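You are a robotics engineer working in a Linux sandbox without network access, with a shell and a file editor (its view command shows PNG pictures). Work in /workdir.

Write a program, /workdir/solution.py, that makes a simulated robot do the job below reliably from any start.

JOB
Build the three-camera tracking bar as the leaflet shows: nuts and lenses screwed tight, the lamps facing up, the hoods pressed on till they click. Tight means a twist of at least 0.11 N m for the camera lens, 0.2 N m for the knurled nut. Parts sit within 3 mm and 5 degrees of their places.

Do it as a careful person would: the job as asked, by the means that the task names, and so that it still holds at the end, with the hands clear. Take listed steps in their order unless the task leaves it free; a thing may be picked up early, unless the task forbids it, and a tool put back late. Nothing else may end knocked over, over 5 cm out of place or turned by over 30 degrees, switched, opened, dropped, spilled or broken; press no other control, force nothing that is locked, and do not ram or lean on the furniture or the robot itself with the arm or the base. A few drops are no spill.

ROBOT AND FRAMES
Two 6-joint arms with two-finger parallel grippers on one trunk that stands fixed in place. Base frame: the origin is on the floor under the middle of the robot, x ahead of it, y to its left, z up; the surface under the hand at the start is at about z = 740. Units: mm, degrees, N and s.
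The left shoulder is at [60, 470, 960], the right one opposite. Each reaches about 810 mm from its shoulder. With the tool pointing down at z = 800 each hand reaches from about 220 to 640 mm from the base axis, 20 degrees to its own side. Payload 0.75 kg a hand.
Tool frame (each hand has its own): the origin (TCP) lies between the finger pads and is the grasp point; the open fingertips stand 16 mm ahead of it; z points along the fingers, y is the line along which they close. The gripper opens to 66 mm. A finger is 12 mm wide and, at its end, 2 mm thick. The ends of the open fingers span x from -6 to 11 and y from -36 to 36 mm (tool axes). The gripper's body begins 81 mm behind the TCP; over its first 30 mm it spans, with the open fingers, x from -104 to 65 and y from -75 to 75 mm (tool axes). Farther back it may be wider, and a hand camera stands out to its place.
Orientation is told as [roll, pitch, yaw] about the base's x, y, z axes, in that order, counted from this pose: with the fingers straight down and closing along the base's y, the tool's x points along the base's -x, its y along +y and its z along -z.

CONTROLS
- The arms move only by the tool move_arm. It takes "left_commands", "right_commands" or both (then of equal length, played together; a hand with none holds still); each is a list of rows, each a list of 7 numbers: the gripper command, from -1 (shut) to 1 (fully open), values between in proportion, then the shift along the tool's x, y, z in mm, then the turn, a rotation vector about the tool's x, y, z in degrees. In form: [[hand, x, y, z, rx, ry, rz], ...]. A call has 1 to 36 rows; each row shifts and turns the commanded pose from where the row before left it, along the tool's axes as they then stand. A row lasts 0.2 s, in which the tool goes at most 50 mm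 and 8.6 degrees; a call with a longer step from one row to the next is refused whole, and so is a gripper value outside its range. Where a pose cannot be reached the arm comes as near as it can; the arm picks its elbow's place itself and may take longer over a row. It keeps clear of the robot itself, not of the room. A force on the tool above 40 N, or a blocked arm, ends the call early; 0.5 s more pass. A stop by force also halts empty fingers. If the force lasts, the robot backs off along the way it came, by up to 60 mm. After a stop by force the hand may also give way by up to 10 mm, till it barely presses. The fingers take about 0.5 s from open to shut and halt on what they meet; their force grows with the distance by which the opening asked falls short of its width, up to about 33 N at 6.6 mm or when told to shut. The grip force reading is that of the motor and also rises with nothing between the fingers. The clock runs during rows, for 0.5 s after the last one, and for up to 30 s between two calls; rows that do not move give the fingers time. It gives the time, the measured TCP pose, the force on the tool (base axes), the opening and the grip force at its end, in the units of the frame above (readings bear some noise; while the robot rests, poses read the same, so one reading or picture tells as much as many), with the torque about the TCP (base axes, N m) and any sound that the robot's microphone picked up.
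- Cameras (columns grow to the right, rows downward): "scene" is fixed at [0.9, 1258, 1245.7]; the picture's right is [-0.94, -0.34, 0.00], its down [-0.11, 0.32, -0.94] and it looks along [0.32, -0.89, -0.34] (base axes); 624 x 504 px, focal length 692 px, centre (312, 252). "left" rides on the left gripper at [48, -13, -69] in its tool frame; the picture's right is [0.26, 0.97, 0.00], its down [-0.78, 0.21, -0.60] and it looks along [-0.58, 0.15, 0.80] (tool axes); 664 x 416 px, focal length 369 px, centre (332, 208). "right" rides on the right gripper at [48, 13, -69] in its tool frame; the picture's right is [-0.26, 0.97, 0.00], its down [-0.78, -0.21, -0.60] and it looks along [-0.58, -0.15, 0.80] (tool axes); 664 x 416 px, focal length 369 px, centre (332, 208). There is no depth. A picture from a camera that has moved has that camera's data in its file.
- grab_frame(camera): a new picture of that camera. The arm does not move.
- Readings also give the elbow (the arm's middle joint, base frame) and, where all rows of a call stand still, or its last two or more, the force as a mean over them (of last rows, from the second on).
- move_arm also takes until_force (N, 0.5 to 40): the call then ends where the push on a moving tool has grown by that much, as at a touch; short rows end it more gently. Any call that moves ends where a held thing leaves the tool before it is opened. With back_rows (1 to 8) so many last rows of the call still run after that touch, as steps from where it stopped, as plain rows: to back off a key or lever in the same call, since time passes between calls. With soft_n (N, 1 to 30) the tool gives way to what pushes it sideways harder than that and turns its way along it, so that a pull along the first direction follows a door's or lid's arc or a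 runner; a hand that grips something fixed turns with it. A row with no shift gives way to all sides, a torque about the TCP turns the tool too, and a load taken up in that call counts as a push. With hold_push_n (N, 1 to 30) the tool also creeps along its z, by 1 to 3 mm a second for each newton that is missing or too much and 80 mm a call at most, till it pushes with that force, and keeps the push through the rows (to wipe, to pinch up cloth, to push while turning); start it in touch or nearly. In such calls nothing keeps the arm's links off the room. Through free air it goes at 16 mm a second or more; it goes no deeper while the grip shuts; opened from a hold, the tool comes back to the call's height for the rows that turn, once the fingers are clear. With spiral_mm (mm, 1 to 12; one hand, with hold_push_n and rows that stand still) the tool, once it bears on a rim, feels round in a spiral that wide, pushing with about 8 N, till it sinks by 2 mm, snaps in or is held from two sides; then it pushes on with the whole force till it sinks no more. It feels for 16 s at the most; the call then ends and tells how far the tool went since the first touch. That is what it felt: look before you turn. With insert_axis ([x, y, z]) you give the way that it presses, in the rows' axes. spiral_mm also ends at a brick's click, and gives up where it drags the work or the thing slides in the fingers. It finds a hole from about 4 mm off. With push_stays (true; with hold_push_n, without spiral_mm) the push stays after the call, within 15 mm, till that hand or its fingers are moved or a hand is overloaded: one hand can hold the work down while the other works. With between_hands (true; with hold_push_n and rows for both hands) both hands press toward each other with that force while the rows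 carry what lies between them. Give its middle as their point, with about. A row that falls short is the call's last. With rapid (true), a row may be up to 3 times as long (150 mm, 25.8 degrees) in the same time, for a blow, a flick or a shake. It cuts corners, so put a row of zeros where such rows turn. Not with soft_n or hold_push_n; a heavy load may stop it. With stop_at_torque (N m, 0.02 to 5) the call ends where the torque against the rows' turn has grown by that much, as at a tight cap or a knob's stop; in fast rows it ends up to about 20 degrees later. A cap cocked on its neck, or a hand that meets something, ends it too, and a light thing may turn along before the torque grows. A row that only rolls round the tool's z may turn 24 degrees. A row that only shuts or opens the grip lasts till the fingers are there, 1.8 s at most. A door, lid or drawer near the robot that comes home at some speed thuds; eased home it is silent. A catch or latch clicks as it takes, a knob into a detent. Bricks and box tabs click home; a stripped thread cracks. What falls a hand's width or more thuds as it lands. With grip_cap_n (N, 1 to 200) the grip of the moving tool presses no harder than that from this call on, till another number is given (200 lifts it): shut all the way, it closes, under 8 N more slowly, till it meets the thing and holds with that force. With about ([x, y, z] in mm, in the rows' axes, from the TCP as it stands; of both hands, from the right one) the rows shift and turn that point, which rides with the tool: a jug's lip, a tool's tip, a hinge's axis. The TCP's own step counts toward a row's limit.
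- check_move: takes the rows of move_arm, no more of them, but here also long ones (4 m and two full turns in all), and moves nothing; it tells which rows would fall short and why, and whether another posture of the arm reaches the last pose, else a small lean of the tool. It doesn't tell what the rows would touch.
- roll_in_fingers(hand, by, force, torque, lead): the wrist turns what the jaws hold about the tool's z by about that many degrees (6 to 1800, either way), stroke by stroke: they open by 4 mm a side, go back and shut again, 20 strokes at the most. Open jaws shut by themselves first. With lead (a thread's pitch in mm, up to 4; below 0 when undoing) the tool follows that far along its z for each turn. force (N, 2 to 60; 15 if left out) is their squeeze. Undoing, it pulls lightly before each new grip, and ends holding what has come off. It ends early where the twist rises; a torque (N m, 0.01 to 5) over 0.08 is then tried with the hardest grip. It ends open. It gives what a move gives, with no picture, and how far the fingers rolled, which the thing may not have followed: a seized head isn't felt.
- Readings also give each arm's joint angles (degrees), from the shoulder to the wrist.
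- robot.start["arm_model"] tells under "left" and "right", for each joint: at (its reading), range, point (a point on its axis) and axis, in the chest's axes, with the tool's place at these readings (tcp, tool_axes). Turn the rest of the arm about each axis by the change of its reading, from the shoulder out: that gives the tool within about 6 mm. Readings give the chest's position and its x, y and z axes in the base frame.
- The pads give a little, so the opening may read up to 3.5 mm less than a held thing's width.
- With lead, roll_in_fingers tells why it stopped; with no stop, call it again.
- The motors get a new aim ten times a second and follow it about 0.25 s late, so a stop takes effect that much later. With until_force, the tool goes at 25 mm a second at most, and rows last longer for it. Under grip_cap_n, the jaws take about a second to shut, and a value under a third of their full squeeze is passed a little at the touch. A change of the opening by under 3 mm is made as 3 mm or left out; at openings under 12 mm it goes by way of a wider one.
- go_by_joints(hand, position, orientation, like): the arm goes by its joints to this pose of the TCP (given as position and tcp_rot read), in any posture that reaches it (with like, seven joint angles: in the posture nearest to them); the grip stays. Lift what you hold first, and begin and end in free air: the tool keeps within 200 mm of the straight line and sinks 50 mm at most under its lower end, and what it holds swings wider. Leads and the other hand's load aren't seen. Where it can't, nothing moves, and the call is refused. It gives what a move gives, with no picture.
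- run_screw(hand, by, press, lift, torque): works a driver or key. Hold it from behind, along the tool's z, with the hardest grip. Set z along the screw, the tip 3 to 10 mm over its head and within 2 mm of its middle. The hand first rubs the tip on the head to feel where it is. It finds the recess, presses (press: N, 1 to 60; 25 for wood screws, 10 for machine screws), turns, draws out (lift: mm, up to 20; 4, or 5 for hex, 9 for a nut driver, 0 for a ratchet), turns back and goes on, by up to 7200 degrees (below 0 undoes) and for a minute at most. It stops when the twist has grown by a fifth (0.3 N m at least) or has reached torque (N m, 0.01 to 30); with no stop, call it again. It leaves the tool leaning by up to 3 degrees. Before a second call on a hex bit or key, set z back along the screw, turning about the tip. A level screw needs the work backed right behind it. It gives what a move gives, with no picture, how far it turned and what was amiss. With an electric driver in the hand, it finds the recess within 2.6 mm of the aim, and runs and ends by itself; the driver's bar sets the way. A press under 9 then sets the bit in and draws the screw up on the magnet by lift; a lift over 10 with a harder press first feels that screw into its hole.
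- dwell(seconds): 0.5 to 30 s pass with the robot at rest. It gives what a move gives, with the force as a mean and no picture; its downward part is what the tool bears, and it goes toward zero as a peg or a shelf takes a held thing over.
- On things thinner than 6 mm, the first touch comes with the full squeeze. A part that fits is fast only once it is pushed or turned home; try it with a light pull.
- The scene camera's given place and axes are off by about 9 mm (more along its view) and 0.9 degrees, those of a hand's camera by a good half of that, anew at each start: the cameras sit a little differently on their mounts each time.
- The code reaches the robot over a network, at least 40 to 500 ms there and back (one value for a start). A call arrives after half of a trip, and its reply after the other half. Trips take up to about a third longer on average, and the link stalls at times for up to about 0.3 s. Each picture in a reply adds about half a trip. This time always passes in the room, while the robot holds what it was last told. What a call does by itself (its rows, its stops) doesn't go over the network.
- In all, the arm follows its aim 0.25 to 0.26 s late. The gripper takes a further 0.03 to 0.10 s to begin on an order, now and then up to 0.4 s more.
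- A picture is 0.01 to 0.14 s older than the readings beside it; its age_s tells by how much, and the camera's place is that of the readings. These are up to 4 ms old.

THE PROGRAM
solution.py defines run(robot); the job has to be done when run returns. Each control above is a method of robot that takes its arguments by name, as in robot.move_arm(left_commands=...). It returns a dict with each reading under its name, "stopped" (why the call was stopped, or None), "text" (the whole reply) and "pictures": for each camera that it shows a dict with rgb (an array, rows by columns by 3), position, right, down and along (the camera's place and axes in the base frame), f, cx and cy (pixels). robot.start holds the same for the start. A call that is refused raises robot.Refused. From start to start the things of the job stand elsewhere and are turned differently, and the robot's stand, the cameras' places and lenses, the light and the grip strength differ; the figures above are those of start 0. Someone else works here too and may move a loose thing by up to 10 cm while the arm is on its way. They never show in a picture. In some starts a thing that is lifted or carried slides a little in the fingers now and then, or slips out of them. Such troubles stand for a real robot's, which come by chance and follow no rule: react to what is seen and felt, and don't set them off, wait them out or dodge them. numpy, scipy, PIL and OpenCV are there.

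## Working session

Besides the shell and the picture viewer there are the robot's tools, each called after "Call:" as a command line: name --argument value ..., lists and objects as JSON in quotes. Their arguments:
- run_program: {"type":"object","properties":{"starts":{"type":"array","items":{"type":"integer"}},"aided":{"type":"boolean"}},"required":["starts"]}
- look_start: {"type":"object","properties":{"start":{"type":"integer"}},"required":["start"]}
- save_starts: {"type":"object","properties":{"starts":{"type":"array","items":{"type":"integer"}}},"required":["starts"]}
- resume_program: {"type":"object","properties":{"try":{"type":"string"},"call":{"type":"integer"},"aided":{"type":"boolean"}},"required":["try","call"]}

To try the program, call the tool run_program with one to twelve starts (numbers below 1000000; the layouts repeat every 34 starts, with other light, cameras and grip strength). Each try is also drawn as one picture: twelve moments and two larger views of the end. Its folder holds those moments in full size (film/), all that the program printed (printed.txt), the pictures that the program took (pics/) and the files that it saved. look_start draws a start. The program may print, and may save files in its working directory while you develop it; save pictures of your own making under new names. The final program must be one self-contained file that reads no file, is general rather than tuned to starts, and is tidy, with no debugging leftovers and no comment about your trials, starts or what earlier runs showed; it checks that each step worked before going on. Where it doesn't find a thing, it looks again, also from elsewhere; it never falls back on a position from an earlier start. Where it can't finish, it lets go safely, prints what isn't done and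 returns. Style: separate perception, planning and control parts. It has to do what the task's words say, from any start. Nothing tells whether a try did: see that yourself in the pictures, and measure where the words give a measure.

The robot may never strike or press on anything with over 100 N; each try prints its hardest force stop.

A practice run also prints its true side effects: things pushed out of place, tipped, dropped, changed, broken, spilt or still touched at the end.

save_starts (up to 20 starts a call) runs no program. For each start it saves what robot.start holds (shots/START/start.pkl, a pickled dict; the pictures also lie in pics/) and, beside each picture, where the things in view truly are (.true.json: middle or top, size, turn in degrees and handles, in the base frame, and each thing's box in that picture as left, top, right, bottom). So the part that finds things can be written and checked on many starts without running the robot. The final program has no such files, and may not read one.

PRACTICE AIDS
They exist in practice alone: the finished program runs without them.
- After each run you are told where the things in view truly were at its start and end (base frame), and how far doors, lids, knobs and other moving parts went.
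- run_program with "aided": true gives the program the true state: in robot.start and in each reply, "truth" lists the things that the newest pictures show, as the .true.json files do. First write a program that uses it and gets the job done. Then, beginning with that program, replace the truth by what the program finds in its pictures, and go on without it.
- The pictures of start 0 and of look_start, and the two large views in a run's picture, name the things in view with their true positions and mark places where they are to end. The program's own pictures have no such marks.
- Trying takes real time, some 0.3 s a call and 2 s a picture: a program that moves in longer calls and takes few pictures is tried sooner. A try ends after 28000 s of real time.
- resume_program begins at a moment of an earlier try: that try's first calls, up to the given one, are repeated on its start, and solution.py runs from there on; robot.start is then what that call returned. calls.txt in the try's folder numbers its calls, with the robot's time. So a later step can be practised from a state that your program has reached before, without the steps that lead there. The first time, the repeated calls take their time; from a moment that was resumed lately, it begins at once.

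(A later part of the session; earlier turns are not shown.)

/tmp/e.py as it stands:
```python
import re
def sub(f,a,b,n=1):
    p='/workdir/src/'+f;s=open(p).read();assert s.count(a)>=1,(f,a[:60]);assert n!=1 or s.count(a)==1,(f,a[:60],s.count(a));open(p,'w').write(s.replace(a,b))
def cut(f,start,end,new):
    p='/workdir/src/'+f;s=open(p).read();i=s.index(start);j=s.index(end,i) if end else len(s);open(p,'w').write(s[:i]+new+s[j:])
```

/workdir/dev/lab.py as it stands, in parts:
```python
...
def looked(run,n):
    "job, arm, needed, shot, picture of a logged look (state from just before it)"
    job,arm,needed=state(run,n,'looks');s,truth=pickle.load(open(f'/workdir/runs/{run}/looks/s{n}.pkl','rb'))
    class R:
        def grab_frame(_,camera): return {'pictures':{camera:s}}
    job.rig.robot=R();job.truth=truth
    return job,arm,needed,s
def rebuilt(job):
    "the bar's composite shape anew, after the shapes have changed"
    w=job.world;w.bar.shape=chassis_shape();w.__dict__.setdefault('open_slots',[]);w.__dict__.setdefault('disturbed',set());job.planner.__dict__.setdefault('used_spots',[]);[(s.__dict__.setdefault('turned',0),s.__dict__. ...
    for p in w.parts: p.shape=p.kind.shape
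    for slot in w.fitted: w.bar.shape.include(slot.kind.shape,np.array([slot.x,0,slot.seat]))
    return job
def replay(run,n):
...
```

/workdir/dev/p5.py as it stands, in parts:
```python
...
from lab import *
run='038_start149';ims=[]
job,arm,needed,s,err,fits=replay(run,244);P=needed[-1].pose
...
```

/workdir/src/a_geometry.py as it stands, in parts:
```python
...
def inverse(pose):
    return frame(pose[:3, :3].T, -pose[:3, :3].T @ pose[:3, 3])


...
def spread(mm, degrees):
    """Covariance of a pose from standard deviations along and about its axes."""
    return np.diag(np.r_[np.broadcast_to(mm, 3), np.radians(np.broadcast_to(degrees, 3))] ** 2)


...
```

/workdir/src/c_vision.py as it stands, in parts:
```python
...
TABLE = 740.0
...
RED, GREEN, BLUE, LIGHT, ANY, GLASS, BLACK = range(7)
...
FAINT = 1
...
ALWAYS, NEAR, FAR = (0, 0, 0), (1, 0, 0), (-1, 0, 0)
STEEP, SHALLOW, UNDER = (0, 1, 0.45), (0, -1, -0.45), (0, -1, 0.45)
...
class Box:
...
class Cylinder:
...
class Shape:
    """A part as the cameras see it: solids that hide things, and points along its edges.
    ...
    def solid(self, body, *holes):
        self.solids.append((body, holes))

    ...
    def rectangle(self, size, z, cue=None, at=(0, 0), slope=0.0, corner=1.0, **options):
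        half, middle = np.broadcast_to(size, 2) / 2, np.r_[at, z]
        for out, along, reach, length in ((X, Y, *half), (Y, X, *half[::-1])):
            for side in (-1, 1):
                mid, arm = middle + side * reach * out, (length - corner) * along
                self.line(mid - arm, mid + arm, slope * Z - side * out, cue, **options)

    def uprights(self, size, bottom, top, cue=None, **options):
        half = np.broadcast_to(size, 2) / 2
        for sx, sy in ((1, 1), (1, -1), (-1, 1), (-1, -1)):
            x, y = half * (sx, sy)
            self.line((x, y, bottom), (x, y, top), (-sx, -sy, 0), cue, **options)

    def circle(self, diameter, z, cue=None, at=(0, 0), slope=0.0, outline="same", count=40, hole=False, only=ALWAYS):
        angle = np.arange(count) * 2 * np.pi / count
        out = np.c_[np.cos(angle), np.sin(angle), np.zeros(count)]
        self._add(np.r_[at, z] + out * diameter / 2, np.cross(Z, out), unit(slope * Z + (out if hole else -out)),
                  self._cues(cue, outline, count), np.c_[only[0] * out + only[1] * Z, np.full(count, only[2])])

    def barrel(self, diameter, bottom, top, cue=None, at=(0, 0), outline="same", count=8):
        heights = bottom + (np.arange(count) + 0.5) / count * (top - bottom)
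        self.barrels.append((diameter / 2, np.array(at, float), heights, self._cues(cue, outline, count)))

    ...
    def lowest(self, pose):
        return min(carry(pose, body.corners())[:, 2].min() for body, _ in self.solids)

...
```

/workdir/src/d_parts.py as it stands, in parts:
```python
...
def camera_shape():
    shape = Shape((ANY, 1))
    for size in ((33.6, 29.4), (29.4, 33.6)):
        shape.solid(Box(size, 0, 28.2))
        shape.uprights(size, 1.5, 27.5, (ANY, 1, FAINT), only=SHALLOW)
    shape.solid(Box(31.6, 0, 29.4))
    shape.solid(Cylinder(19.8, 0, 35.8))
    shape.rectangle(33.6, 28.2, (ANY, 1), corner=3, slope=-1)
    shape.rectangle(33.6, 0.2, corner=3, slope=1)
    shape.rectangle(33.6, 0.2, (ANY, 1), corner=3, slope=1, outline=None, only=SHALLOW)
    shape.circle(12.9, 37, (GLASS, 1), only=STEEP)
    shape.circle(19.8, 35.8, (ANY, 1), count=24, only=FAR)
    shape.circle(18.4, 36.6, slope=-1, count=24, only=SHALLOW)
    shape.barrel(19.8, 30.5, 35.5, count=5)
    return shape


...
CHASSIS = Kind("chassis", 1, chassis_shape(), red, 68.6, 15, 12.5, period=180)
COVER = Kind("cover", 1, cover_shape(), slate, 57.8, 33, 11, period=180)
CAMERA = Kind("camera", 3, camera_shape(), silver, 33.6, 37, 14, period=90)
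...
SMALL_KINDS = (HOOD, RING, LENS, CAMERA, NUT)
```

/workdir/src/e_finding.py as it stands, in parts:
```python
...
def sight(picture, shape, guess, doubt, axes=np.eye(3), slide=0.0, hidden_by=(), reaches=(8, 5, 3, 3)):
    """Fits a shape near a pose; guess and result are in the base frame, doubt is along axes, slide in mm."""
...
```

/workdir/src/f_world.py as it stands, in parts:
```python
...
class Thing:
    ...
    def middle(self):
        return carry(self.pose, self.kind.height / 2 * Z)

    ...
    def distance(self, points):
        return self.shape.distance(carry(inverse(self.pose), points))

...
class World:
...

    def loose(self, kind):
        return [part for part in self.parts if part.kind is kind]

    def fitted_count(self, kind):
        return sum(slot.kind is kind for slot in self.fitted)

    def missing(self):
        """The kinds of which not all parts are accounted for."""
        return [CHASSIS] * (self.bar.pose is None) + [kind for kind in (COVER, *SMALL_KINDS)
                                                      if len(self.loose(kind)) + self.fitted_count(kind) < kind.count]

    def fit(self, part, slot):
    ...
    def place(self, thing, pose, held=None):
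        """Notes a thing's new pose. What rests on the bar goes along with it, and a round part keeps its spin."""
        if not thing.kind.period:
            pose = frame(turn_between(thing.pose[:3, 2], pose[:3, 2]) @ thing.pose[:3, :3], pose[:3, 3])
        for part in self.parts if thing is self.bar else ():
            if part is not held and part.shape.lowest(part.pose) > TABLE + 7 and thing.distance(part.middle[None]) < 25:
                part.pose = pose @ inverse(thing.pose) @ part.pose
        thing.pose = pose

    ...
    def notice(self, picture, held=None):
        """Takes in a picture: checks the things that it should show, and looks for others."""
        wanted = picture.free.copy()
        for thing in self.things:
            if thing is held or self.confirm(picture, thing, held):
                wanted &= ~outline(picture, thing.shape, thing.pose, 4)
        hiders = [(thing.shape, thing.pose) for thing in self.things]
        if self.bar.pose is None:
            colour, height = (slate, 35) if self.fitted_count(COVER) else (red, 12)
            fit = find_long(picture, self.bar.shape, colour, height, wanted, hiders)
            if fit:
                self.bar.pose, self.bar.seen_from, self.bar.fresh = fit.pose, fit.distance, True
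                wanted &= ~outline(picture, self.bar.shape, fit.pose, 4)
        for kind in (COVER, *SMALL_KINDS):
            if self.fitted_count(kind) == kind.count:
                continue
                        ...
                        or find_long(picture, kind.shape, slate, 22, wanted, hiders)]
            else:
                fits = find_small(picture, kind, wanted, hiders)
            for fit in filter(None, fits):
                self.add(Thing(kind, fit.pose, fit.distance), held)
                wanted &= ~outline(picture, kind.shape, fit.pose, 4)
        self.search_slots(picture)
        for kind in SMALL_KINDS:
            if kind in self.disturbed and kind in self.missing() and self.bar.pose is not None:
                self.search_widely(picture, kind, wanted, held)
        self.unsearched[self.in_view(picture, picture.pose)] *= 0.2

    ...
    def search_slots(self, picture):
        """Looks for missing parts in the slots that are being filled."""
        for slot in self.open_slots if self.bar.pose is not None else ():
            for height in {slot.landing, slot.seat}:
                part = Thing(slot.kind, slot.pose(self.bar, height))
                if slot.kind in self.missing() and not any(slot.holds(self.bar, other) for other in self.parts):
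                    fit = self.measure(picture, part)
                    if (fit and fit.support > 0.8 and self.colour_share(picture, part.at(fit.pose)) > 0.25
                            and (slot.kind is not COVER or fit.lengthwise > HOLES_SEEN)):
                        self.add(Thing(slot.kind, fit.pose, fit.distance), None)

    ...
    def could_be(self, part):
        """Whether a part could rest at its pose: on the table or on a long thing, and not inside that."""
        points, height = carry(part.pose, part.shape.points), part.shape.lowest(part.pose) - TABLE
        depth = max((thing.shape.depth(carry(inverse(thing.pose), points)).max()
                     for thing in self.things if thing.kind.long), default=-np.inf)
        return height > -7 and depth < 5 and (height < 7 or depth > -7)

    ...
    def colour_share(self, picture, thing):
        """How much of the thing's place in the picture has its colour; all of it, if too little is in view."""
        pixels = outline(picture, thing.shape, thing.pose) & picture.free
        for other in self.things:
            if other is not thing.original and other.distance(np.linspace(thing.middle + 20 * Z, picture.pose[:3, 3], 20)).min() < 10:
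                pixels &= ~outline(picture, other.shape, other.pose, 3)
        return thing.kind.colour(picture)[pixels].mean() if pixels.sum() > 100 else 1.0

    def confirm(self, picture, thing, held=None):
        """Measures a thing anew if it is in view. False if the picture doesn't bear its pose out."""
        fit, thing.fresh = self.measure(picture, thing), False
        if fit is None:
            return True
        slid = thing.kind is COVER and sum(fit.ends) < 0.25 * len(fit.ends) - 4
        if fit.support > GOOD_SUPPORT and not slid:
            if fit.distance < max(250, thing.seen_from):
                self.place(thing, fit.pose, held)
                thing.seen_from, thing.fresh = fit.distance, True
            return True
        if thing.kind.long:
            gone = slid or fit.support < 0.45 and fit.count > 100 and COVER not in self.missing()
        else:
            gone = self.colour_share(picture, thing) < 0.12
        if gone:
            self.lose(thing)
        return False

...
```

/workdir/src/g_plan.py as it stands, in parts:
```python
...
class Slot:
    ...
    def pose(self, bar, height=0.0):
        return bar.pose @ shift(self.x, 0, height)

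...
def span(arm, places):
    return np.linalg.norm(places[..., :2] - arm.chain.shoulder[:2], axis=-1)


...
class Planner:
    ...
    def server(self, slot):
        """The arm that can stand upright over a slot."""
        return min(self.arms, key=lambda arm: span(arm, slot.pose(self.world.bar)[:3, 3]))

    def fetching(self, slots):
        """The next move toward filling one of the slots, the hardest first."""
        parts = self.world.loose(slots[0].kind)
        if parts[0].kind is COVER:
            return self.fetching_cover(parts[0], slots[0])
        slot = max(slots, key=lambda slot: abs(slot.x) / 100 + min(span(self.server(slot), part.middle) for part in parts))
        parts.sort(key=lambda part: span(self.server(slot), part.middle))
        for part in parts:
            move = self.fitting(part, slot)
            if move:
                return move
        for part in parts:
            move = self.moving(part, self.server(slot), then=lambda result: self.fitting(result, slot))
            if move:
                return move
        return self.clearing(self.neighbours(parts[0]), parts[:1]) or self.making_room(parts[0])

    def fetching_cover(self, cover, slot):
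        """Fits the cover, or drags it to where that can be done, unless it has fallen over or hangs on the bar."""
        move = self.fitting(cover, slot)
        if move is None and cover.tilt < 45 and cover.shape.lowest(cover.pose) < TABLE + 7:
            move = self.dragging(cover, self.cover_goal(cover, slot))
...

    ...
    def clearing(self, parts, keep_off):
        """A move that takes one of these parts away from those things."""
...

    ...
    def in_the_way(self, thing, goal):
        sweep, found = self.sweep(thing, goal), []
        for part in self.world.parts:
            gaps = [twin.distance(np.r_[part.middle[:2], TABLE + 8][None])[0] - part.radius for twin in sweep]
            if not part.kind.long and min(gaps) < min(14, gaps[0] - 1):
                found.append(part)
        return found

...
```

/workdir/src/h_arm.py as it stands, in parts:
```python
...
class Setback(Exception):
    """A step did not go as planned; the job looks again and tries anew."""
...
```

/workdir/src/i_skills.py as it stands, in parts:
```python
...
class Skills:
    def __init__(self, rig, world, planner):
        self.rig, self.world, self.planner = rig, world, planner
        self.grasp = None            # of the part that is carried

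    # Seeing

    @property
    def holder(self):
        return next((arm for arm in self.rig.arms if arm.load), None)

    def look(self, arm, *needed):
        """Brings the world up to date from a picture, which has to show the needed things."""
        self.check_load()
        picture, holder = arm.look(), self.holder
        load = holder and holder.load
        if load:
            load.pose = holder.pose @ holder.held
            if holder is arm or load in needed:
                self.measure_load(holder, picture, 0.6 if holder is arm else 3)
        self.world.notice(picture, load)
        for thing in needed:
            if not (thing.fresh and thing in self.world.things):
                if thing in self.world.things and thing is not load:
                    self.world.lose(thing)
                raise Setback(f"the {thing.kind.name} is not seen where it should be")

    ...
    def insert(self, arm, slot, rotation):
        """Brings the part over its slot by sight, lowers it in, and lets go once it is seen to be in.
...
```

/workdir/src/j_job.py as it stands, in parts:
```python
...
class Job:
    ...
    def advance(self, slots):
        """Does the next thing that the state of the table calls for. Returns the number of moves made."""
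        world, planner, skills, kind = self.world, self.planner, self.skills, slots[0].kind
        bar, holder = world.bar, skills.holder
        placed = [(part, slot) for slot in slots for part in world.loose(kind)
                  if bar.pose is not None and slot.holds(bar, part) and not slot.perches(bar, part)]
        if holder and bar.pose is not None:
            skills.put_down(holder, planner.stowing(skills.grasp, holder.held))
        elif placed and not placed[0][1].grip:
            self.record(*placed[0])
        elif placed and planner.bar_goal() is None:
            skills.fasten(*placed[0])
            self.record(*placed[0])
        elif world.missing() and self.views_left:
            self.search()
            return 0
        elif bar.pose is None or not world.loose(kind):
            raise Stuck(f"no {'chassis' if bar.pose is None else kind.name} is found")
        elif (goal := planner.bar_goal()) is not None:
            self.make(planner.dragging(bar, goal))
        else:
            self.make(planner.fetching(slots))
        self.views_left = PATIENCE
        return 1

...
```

View /workdir/view/m.png

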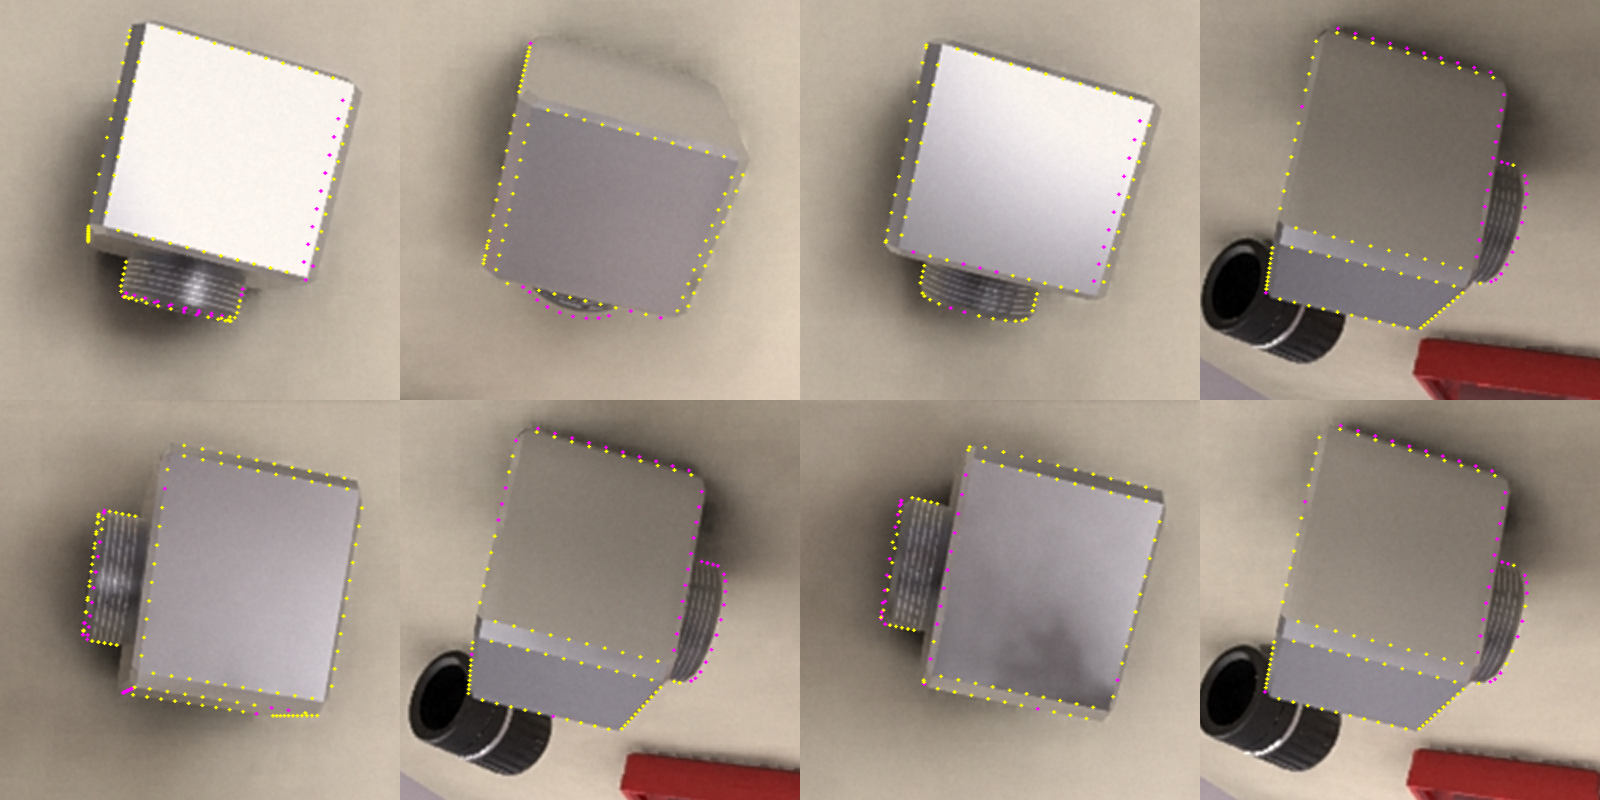

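```bash
cd /workdir/dev; cat > p6.py <<'EOF'
from lab import *
run='038_start149'
job,arm,needed,s,err,fits=replay(run,244);P=needed[-1].pose;V=[]
for n in (244,246,248,250,252,254,256,258,260):
    job,arm,needed,s=looked(run,n);rebuilt(job);pic=arm.look();V.append((pic,sight(pic,CAMERA.shape,P,spread((4,4,2),(.4,.4,6)),slide=6).pose))
job,arm,needed,s,err,fits=replay(run,227);V.append((arm.look(),needed[-1].pose))
def mk(w,f,top,foot,d,z,far,b):
    shape = Shape((ANY, 1))
    for size in ((w, f), (f, w)):
        shape.solid(Box(size, 0, top));shape.uprights(size, 1.5, 27.5, (ANY, 1, FAINT), only=SHALLOW)
    shape.solid(Box(31.6, 0, 29.4));shape.solid(Cylinder(b, 0, far))
    shape.rectangle(w, top, (ANY, 1), corner=3, slope=-1)
    shape.rectangle(w, foot, corner=3, slope=1)
    shape.rectangle(w, foot, (ANY, 1), corner=3, slope=1, outline=None, only=SHALLOW)
    shape.circle(12.9, 37, (GLASS, 1), only=STEEP)
    shape.circle(b, far, (ANY, 1), count=24, only=FAR)
    shape.circle(d, z, slope=-1, count=24, only=SHALLOW)
    shape.barrel(b, 30.5, 35.5, count=5)
    return shape
def score(p): sh=mk(*p);return np.array([sight(pic,sh,pose,spread((4,4,2),(.4,.4,6)),reaches=(5,3,3)).support for pic,pose in V])
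p=np.array([33.6,29.4,28.2,.2,18.4,36.6,35.8,19.8]);best=score(p);print(best.round(2).tolist())
for i in range(8):
    print(i,[ (round(p[i]+d,1),round(score(p+d*np.eye(8)[i]).mean(),3)) for d in (-1.2,-.8,-.4,0,.4,.8,1.2)])
EOF
python p6.py | sed 's/np.float64//g'
```

```text
[0.83, 0.86, 0.92, 0.69, 0.82, 0.65, 0.76, 0.72, 0.79, 0.9]
0 [((32.4), (0.802)), ((32.8), (0.836)), ((33.2), (0.816)), ((33.6), (0.795)), ((34.0), (0.786)), ((34.4), (0.772)), ((34.8), (0.751))]
1 [((28.2), (0.73)), ((28.6), (0.754)), ((29.0), (0.816)), ((29.4), (0.795)), ((29.8), (0.78)), ((30.2), (0.818)), ((30.6), (0.82))]
2 [((27.0), (0.757)), ((27.4), (0.766)), ((27.8), (0.777)), ((28.2), (0.795)), ((28.6), (0.859)), ((29.0), (0.831)), ((29.4), (0.835))]
3 [((-1.0), (0.792)), ((-0.6), (0.801)), ((-0.2), (0.798)), ((0.2), (0.795)), ((0.6), (0.792)), ((1.0), (0.843)), ((1.4), (0.816))]
4 [((17.2), (0.838)), ((17.6), (0.834)), ((18.0), (0.825)), ((18.4), (0.795)), ((18.8), (0.785)), ((19.2), (0.78)), ((19.6), (0.773))]
5 [((35.4), (0.858)), ((35.8), (0.86)), ((36.2), (0.815)), ((36.6), (0.795)), ((37.0), (0.793)), ((37.4), (0.782)), ((37.8), (0.768))]
6 [((34.6), (0.801)), ((35.0), (0.803)), ((35.4), (0.8)), ((35.8), (0.795)), ((36.2), (0.807)), ((36.6), (0.851)), ((37.0), (0.857))]
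7 [((18.6), (0.786)), ((19.0), (0.795)), ((19.4), (0.797)), ((19.8), (0.795)), ((20.2), (0.799)), ((20.6), (0.769)), ((21.0), (0.763))]
```

```bash
cd /workdir && cat > /tmp/ed.py <<'EOF'
import sys;sys.path.insert(0,'/workdir/dev')
from e import *
sub('d_parts.py','shape.circle(18.4, 36.6, slope','shape.circle(18, 35.9, slope')
sub('f_world.py','''        for part in self.parts if thing is self.bar else ():
            if part is not held and part.shape.lowest(part.pose) > TABLE + 7 and thing.distance(part.middle[None]) < 25:
                part.pose = pose @ inverse(thing.pose) @ part.pose
''','''        for part in self.strays if thing is self.bar else ():
            if part is not held:
                part.pose = pose @ inverse(thing.pose) @ part.pose
''')
sub('f_world.py','''    def loose(self, kind):''','''    @property
    def strays(self):
        """The loose parts that are on the bar."""
        return [part for part in self.parts if self.bar.distance(part.footprint) < 0.1]

    def loose(self, kind):''')
sub('f_world.py','''    @property
    def tilt(self):''','''    @property
    def footprint(self):
        """The point under its middle at the height of the chassis's floor, as a list of points."""
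        return np.r_[self.middle[:2], TABLE + 8][None]

    @property
    def tilt(self):''')
sub('g_plan.py','twin.distance(np.r_[part.middle[:2], TABLE + 8][None])[0]','twin.distance(part.footprint)[0]')
sub('f_world.py','''            gone = self.colour_share(picture, thing) < 0.12
''','''            gone = self.colour_share(picture, thing) < 0.12 or not self.could_be(thing)
''')
cut('g_plan.py','    def fetching(self, slots):','        parts.sort(key','''    def fetching(self, slots):
        """The next move toward filling one of the slots: what has fallen on the bar first, then the hardest slot."""
        world, kind = self.world, slots[0].kind
        move = self.clearing([part for part in world.strays if part.kind not in (kind, COVER)], [world.bar])
        if move or kind is COVER:
            return move or self.fetching_cover(world.loose(COVER)[0], slots[0])
        parts = [part for part in world.strays if part.kind is kind][:1]
        if parts:
            slot = min(slots, key=lambda slot: parts[0].distance(slot.pose(world.bar)[None, :3, 3]))
        else:
            parts = world.loose(kind)
            slot = max(slots, key=lambda slot: abs(slot.x) / 100 + min(span(self.server(slot), part.middle) for part in parts))
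''')
sub('i_skills.py','''        self.world.notice(picture, load)
''','''        had_bar = self.world.has_bar
        self.world.notice(picture, load)
        if had_bar and not self.world.has_bar:
            raise Setback("the chassis is not where it was")
''')
sub('f_world.py','''    @property
    def things(self):
        return ([] if self.bar.pose is None else [self.bar]) + self.parts
''','''    @property
    def has_bar(self):
        return self.bar.pose is not None

    @property
    def things(self):
        return [self.bar] * self.has_bar + self.parts
''')
sub('f_world.py','''        return [CHASSIS] * (self.bar.pose is None) + [kind for kind in (COVER, *SMALL_KINDS)
                                                      if len(self.loose(kind)) + self.fitted_count(kind) < kind.count]
''','''        kinds = [kind for kind in (COVER, *SMALL_KINDS) if len(self.loose(kind)) + self.fitted_count(kind) < kind.count]
        return kinds if self.has_bar else [CHASSIS] + kinds
''')
sub('f_world.py','if self.bar.pose is None:','if not self.has_bar:')
sub('f_world.py','self.bar.pose is not None:','self.has_bar:')
sub('f_world.py','if self.bar.pose is not None else','if self.has_bar else')
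sub('j_job.py','if bar.pose is not None and slot','if world.has_bar and slot')
sub('j_job.py','holder and bar.pose is not None','holder and world.has_bar')
sub('j_job.py','elif bar.pose is None or not world.loose(kind):','elif not (world.has_bar and world.loose(kind)):')
sub('j_job.py',"{'chassis' if bar.pose is None else kind.name}","{kind.name if world.has_bar else 'chassis'}")
EOF
python /tmp/ed.py; grep -n "pose is None\|pose is not None" src/*.py; for r in 152 155 156 153 154 148 151 157; do echo "--- $r"; awk '/DROP/,0' runs/038_start$r/out.txt | grep "SETBACK\|MOVE\|LANDED\|gone\|+ new\|taken\|ABORT" | sed -E "s/LANDED.*\('cover'/LANDED cover/" | cut -c1-150 | head -14; done
```

```text
src/f_world.py:88:        return self.bar.pose is not None
--- 152
  LANDED cover, [450.0, -50.0, 786.0], -86.0, 25)]
  SETBACK <run_path>.Setback: the held thing left the tool
    + new cover s0.00 [449.9 -55.1 784.2] y93.3 t25.7 |T [450.0, -50.0, 786.0] y-86.0 t25
    + new hood s0.00 [ 484.2 -372.8  757.5] y0.4 t0.1 |T [485.0, -367.0, 758.0] y113.0 t0
    + new hood s0.00 [ 572.8 -375.7  758. ] y-1.0 t0.2 |T [575.0, -370.0, 758.0] y12.0 t0
    + new ring s0.00 [ 334.2 -260.7  745. ] y-0.6 t0.0 |T [334.0, -256.0, 745.0] y-37.0 t0
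    + new lens s0.00 [321.7  30.5 754.1] y165.7 t90.0 |T [322.0, 47.0, 754.0] y164.0 t90
    + new nut s0.00 [ 394.2 -321.9  748. ] y-0.3 t0.0 |T [395.0, -317.0, 748.0] y-73.0 t0
    + new nut s0.00 [350.1 -30.4 748. ] y-8.6 t0.0 |T [349.0, -25.0, 748.0] y12.0 t0
    + new lens s0.00 [396.5 288.1 752.7] y88.3 t90.0 |T [393.0, 292.0, 754.0] y89.0 t90
    + new lens s0.00 [540.  288.9 752.1] y24.8 t90.0 |T [536.0, 293.0, 754.0] y25.0 t90
    + new hood s0.00 [264.7 101.2 765.7] y-0.3 t91.9 |T [485.0, -367.0, 758.0] y113.0 t0
    + new hood s0.00 [ 455.7 -495.9  757.6] y0.3 t0.2 |T [457.0, -493.0, 758.0] y-27.0 t0
    + new ring s0.00 [ 682.9 -426.   745. ] y0.6 t0.0 |T [686.0, -422.0, 745.0] y110.0 t0
--- 155
  LANDED cover, [508.0, 71.0, 758.0], -89.0, 0)]
  SETBACK <run_path>.Setback: the held thing left the tool
    + new cover s0.00 [506.2  73.3 755.6] y90.7 t0.1 |T [508.0, 71.0, 758.0] y-89.0 t0
  MOVE left cover [506.2  73.3 755.6] lean 0 twist 0.0 yaw 1 -> drag [528.   80.  755.6] yaw -0
    taken open 28.7 off [0.2 0.4 0.4] F [ 5.5 -2.9 -0.6]
  MOVE left cover [523.   77.2 756.3] lean 20 twist 0 yaw -91 -> ('slot', 0) [438.   40.5 767.3] yaw -90
    taken open 57.5 off [ 1.1 -0.9  2.4] F [-6.9  4.7  1.1]
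  LANDED cover, [561.0, 57.0, 758.0], -90.0, 180)]
  SETBACK <run_path>.Setback: the held thing left the tool
    + new cover s0.00 [560.9  61.2 754.7] y90.4 t0.1 |T [561.0, 57.0, 758.0] y-90.0 t180
  MOVE left cover [560.9  61.2 754.7] lean 0 twist 0.0 yaw 0 -> drag [547.9  80.  754.7] yaw 0
  SETBACK <run_path>.Setback: the cover lies otherwise than planned for
    + new hood s0.00 [ 394.9 -225.9  757.4] y0.7 t0.1 |T [397.0, -230.0, 758.0] y178.0 t0
    + new hood s0.00 [ 554.  -314.8  757.6] y-2.6 t0.1 |T [557.0, -318.0, 758.0] y-171.0 t0
--- 156
  LANDED cover, [441.0, 42.0, 787.0], -92.0, 22)]
  SETBACK <run_path>.Setback: the held thing left the tool
    - gone ring(stale) s0.00 [ 467.4 -320.4  745.5] y-178.1 t179.9 |T [473.0, -310.0, 745.0] y134.0 t0
    + new cover s0.00 [434.2  46.7 783.4] y88.8 t23.1 |T [441.0, 42.0, 787.0] y-92.0 t22
    + new ring s0.00 [ 461.9 -298.6  746.1] y0.6 t0.0 |T [473.0, -310.0, 745.0] y134.0 t0
  MOVE left cover [434.2  46.7 783.4] lean 20 twist 0 yaw -91 -> ('slot', 0) [433.1  44.5 766.8] yaw -91
    - gone chassis lost
    - gone ring(stale) s0.74 [ 461.9 -298.6  746.1] y0.6 t0.0 |T [473.0, -310.0, 745.0] y134.0 t0
    + new ring s0.00 [ 468.  -327.9  744.6] y174.5 t180.0 |T [473.0, -310.0, 745.0] y134.0 t0
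    taken open 57.7 off [0.2 0.9 1.5] F [ 6.8 -5.8 -0.9]
--- 153
  LANDED cover, [441.0, -46.0, 784.0], -91.0, 20)]
  SETBACK <run_path>.Setback: the held thing left the tool
    + new cover s0.00 [437.4 -48.5 783.1] y88.5 t20.7 |T [441.0, -46.0, 784.0] y-91.0 t20
  MOVE right cover [437.4 -48.5 783.1] lean 20 twist 0 yaw 89 -> ('slot', 0) [430.2 -40.3 766.9] yaw 89
    taken open 57.5 off [-0.6 -0.1  0.1] F [10.8  7.5  0.7]
ABORT
--- 154
  LANDED cover, [497.0, 36.0, 767.0], -90.0, 22)]
  SETBACK <run_path>.Setback: the held thing left the tool
    + new cover s0.00 [490.   39.6 764.2] y90.0 t22.1 |T [497.0, 36.0, 767.0] y-90.0 t22
  MOVE left cover [490.   39.6 764.2] lean 10 twist 0.0 yaw -0 -> drag [523.6  40.  765.4] yaw -0
    taken open 28.9 off [1.5 0.4 0.1] F [2.1 0.3 4.2]
  MOVE left cover [521.3  40.9 757. ] lean 30 twist 0 yaw -91 -> ('slot', 0) [433.5  39.2 767.4] yaw -90
    taken open 57.8 off [-0.7  0.6  1.2] F [-7.3  5.7  2.3]
ABORT
--- 148
  LANDED cover, [484.0, -41.0, 767.0], 91.0, 21)]
  SETBACK <run_path>.Setback: the held thing left the tool
    + new cover s0.00 [484.7 -45.4 765.6] y90.5 t21.8 |T [484.0, -41.0, 767.0] y91.0 t21
  MOVE left cover [484.7 -45.4 765.6] lean 20 twist 0.0 yaw 1 -> drag [521.9 -40.  766.8] yaw -0
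    taken open 28.6 off [1.  0.9 1.3] F [ 7.1 -5.1 -0.7]
  MOVE right cover [515.6 -40.1 756.7] lean 20 twist 0 yaw 88 -> ('slot', 0) [431.9 -52.8 767.7] yaw 90
    taken open 57.5 off [ 1.3  0.9 -0.6] F [5.7 4.4 0.7]
ABORT
--- 151
  LANDED cover, [452.0, -29.0, 785.0], -90.0, 26)]
  SETBACK <run_path>.Setback: the held thing left the tool
    + new cover s0.00 [452.  -28.2 781. ] y89.9 t26.9 |T [452.0, -29.0, 785.0] y-90.0 t26
  MOVE left cover [452.  -28.2 781. ] lean 50 twist 0 yaw -90 -> ('slot', 0) [437.  -38.3 766.6] yaw -90
    taken open 57.7 off [-0.9 -1.4  0.7] F [-0.5  4.2  8.3]
    - gone lens(stale) s0.00 [358.8 107.2 752.8] y23.7 t90.0 |T [358.0, 107.0, 754.0] y25.0 t90
    + new lens s0.00 [364.5  89.9 754.9] y7.3 t90.0 |T [358.0, 107.0, 754.0] y25.0 t90
ABORT
--- 157
  LANDED cover, [509.0, 35.0, 758.0], -91.0, 0)]
  SETBACK <run_path>.Setback: the held thing left the tool
    + new cover s0.00 [504.4  37.4 755.5] y89.6 t0.1 |T [509.0, 35.0, 758.0] y-91.0 t0
  MOVE right cover [504.4  37.4 755.5] lean 0 twist 0.0 yaw -0 -> drag [526.8  60.  755.5] yaw -0
    taken open 28.8 off [-0.1 -1.3  1.4] F [7.9 6.3 0.3]
  MOVE left cover [526.7  62.4 758.2] lean 20 twist 0 yaw -90 -> ('slot', 0) [435.8 -38.5 769.1] yaw -90
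    taken open 57.8 off [ 3.7 -2.3  1.7] F [-0.4  1.  -0.3]
  LANDED cover, [570.0, 2.0, 758.0], -93.0, 180)]
  SETBACK <run_path>.Setback: the held thing left the tool
    + new cover s0.00 [566.4   2.5 756.9] y87.1 t179.8 |T [570.0, 2.0, 758.0] y-93.0 t180
    + new hood s0.00 [ 541.6 -315.8  757.5] y0.8 t0.1 |T [543.0, -320.0, 758.0] y-140.0 t0
    + new hood s0.00 [ 633.2 -378.1  757.7] y1.1 t0.1 |T [635.0, -383.0, 758.0] y-122.0 t0
    + new ring s0.00 [ 363.6 -362.1  745. ] y0.3 t0.0 |T [366.0, -364.0, 745.0] y76.0 t0
    + new ring s0.00 [ 650.2 -240.   745.1] y1.5 t0.0 |T [652.0, -245.0, 745.0] y-69.0 t0
```

```bash
cd /workdir && ls && wc -l src/* && ls backup | tail -20
```

```text
backup
dev
pics
runs
shots
solution.py
src
start0
tools
view
      0 src/__pycache__
    117 src/a_geometry.py
     93 src/b_kinematics.py
    365 src/c_vision.py
    186 src/d_parts.py
    203 src/e_finding.py
    280 src/f_world.py
    519 src/g_plan.py
    254 src/h_arm.py
     14 src/head.txt
    338 src/i_skills.py
    149 src/j_job.py
   2518 totalwc: src/__pycache__: Is a directory
```

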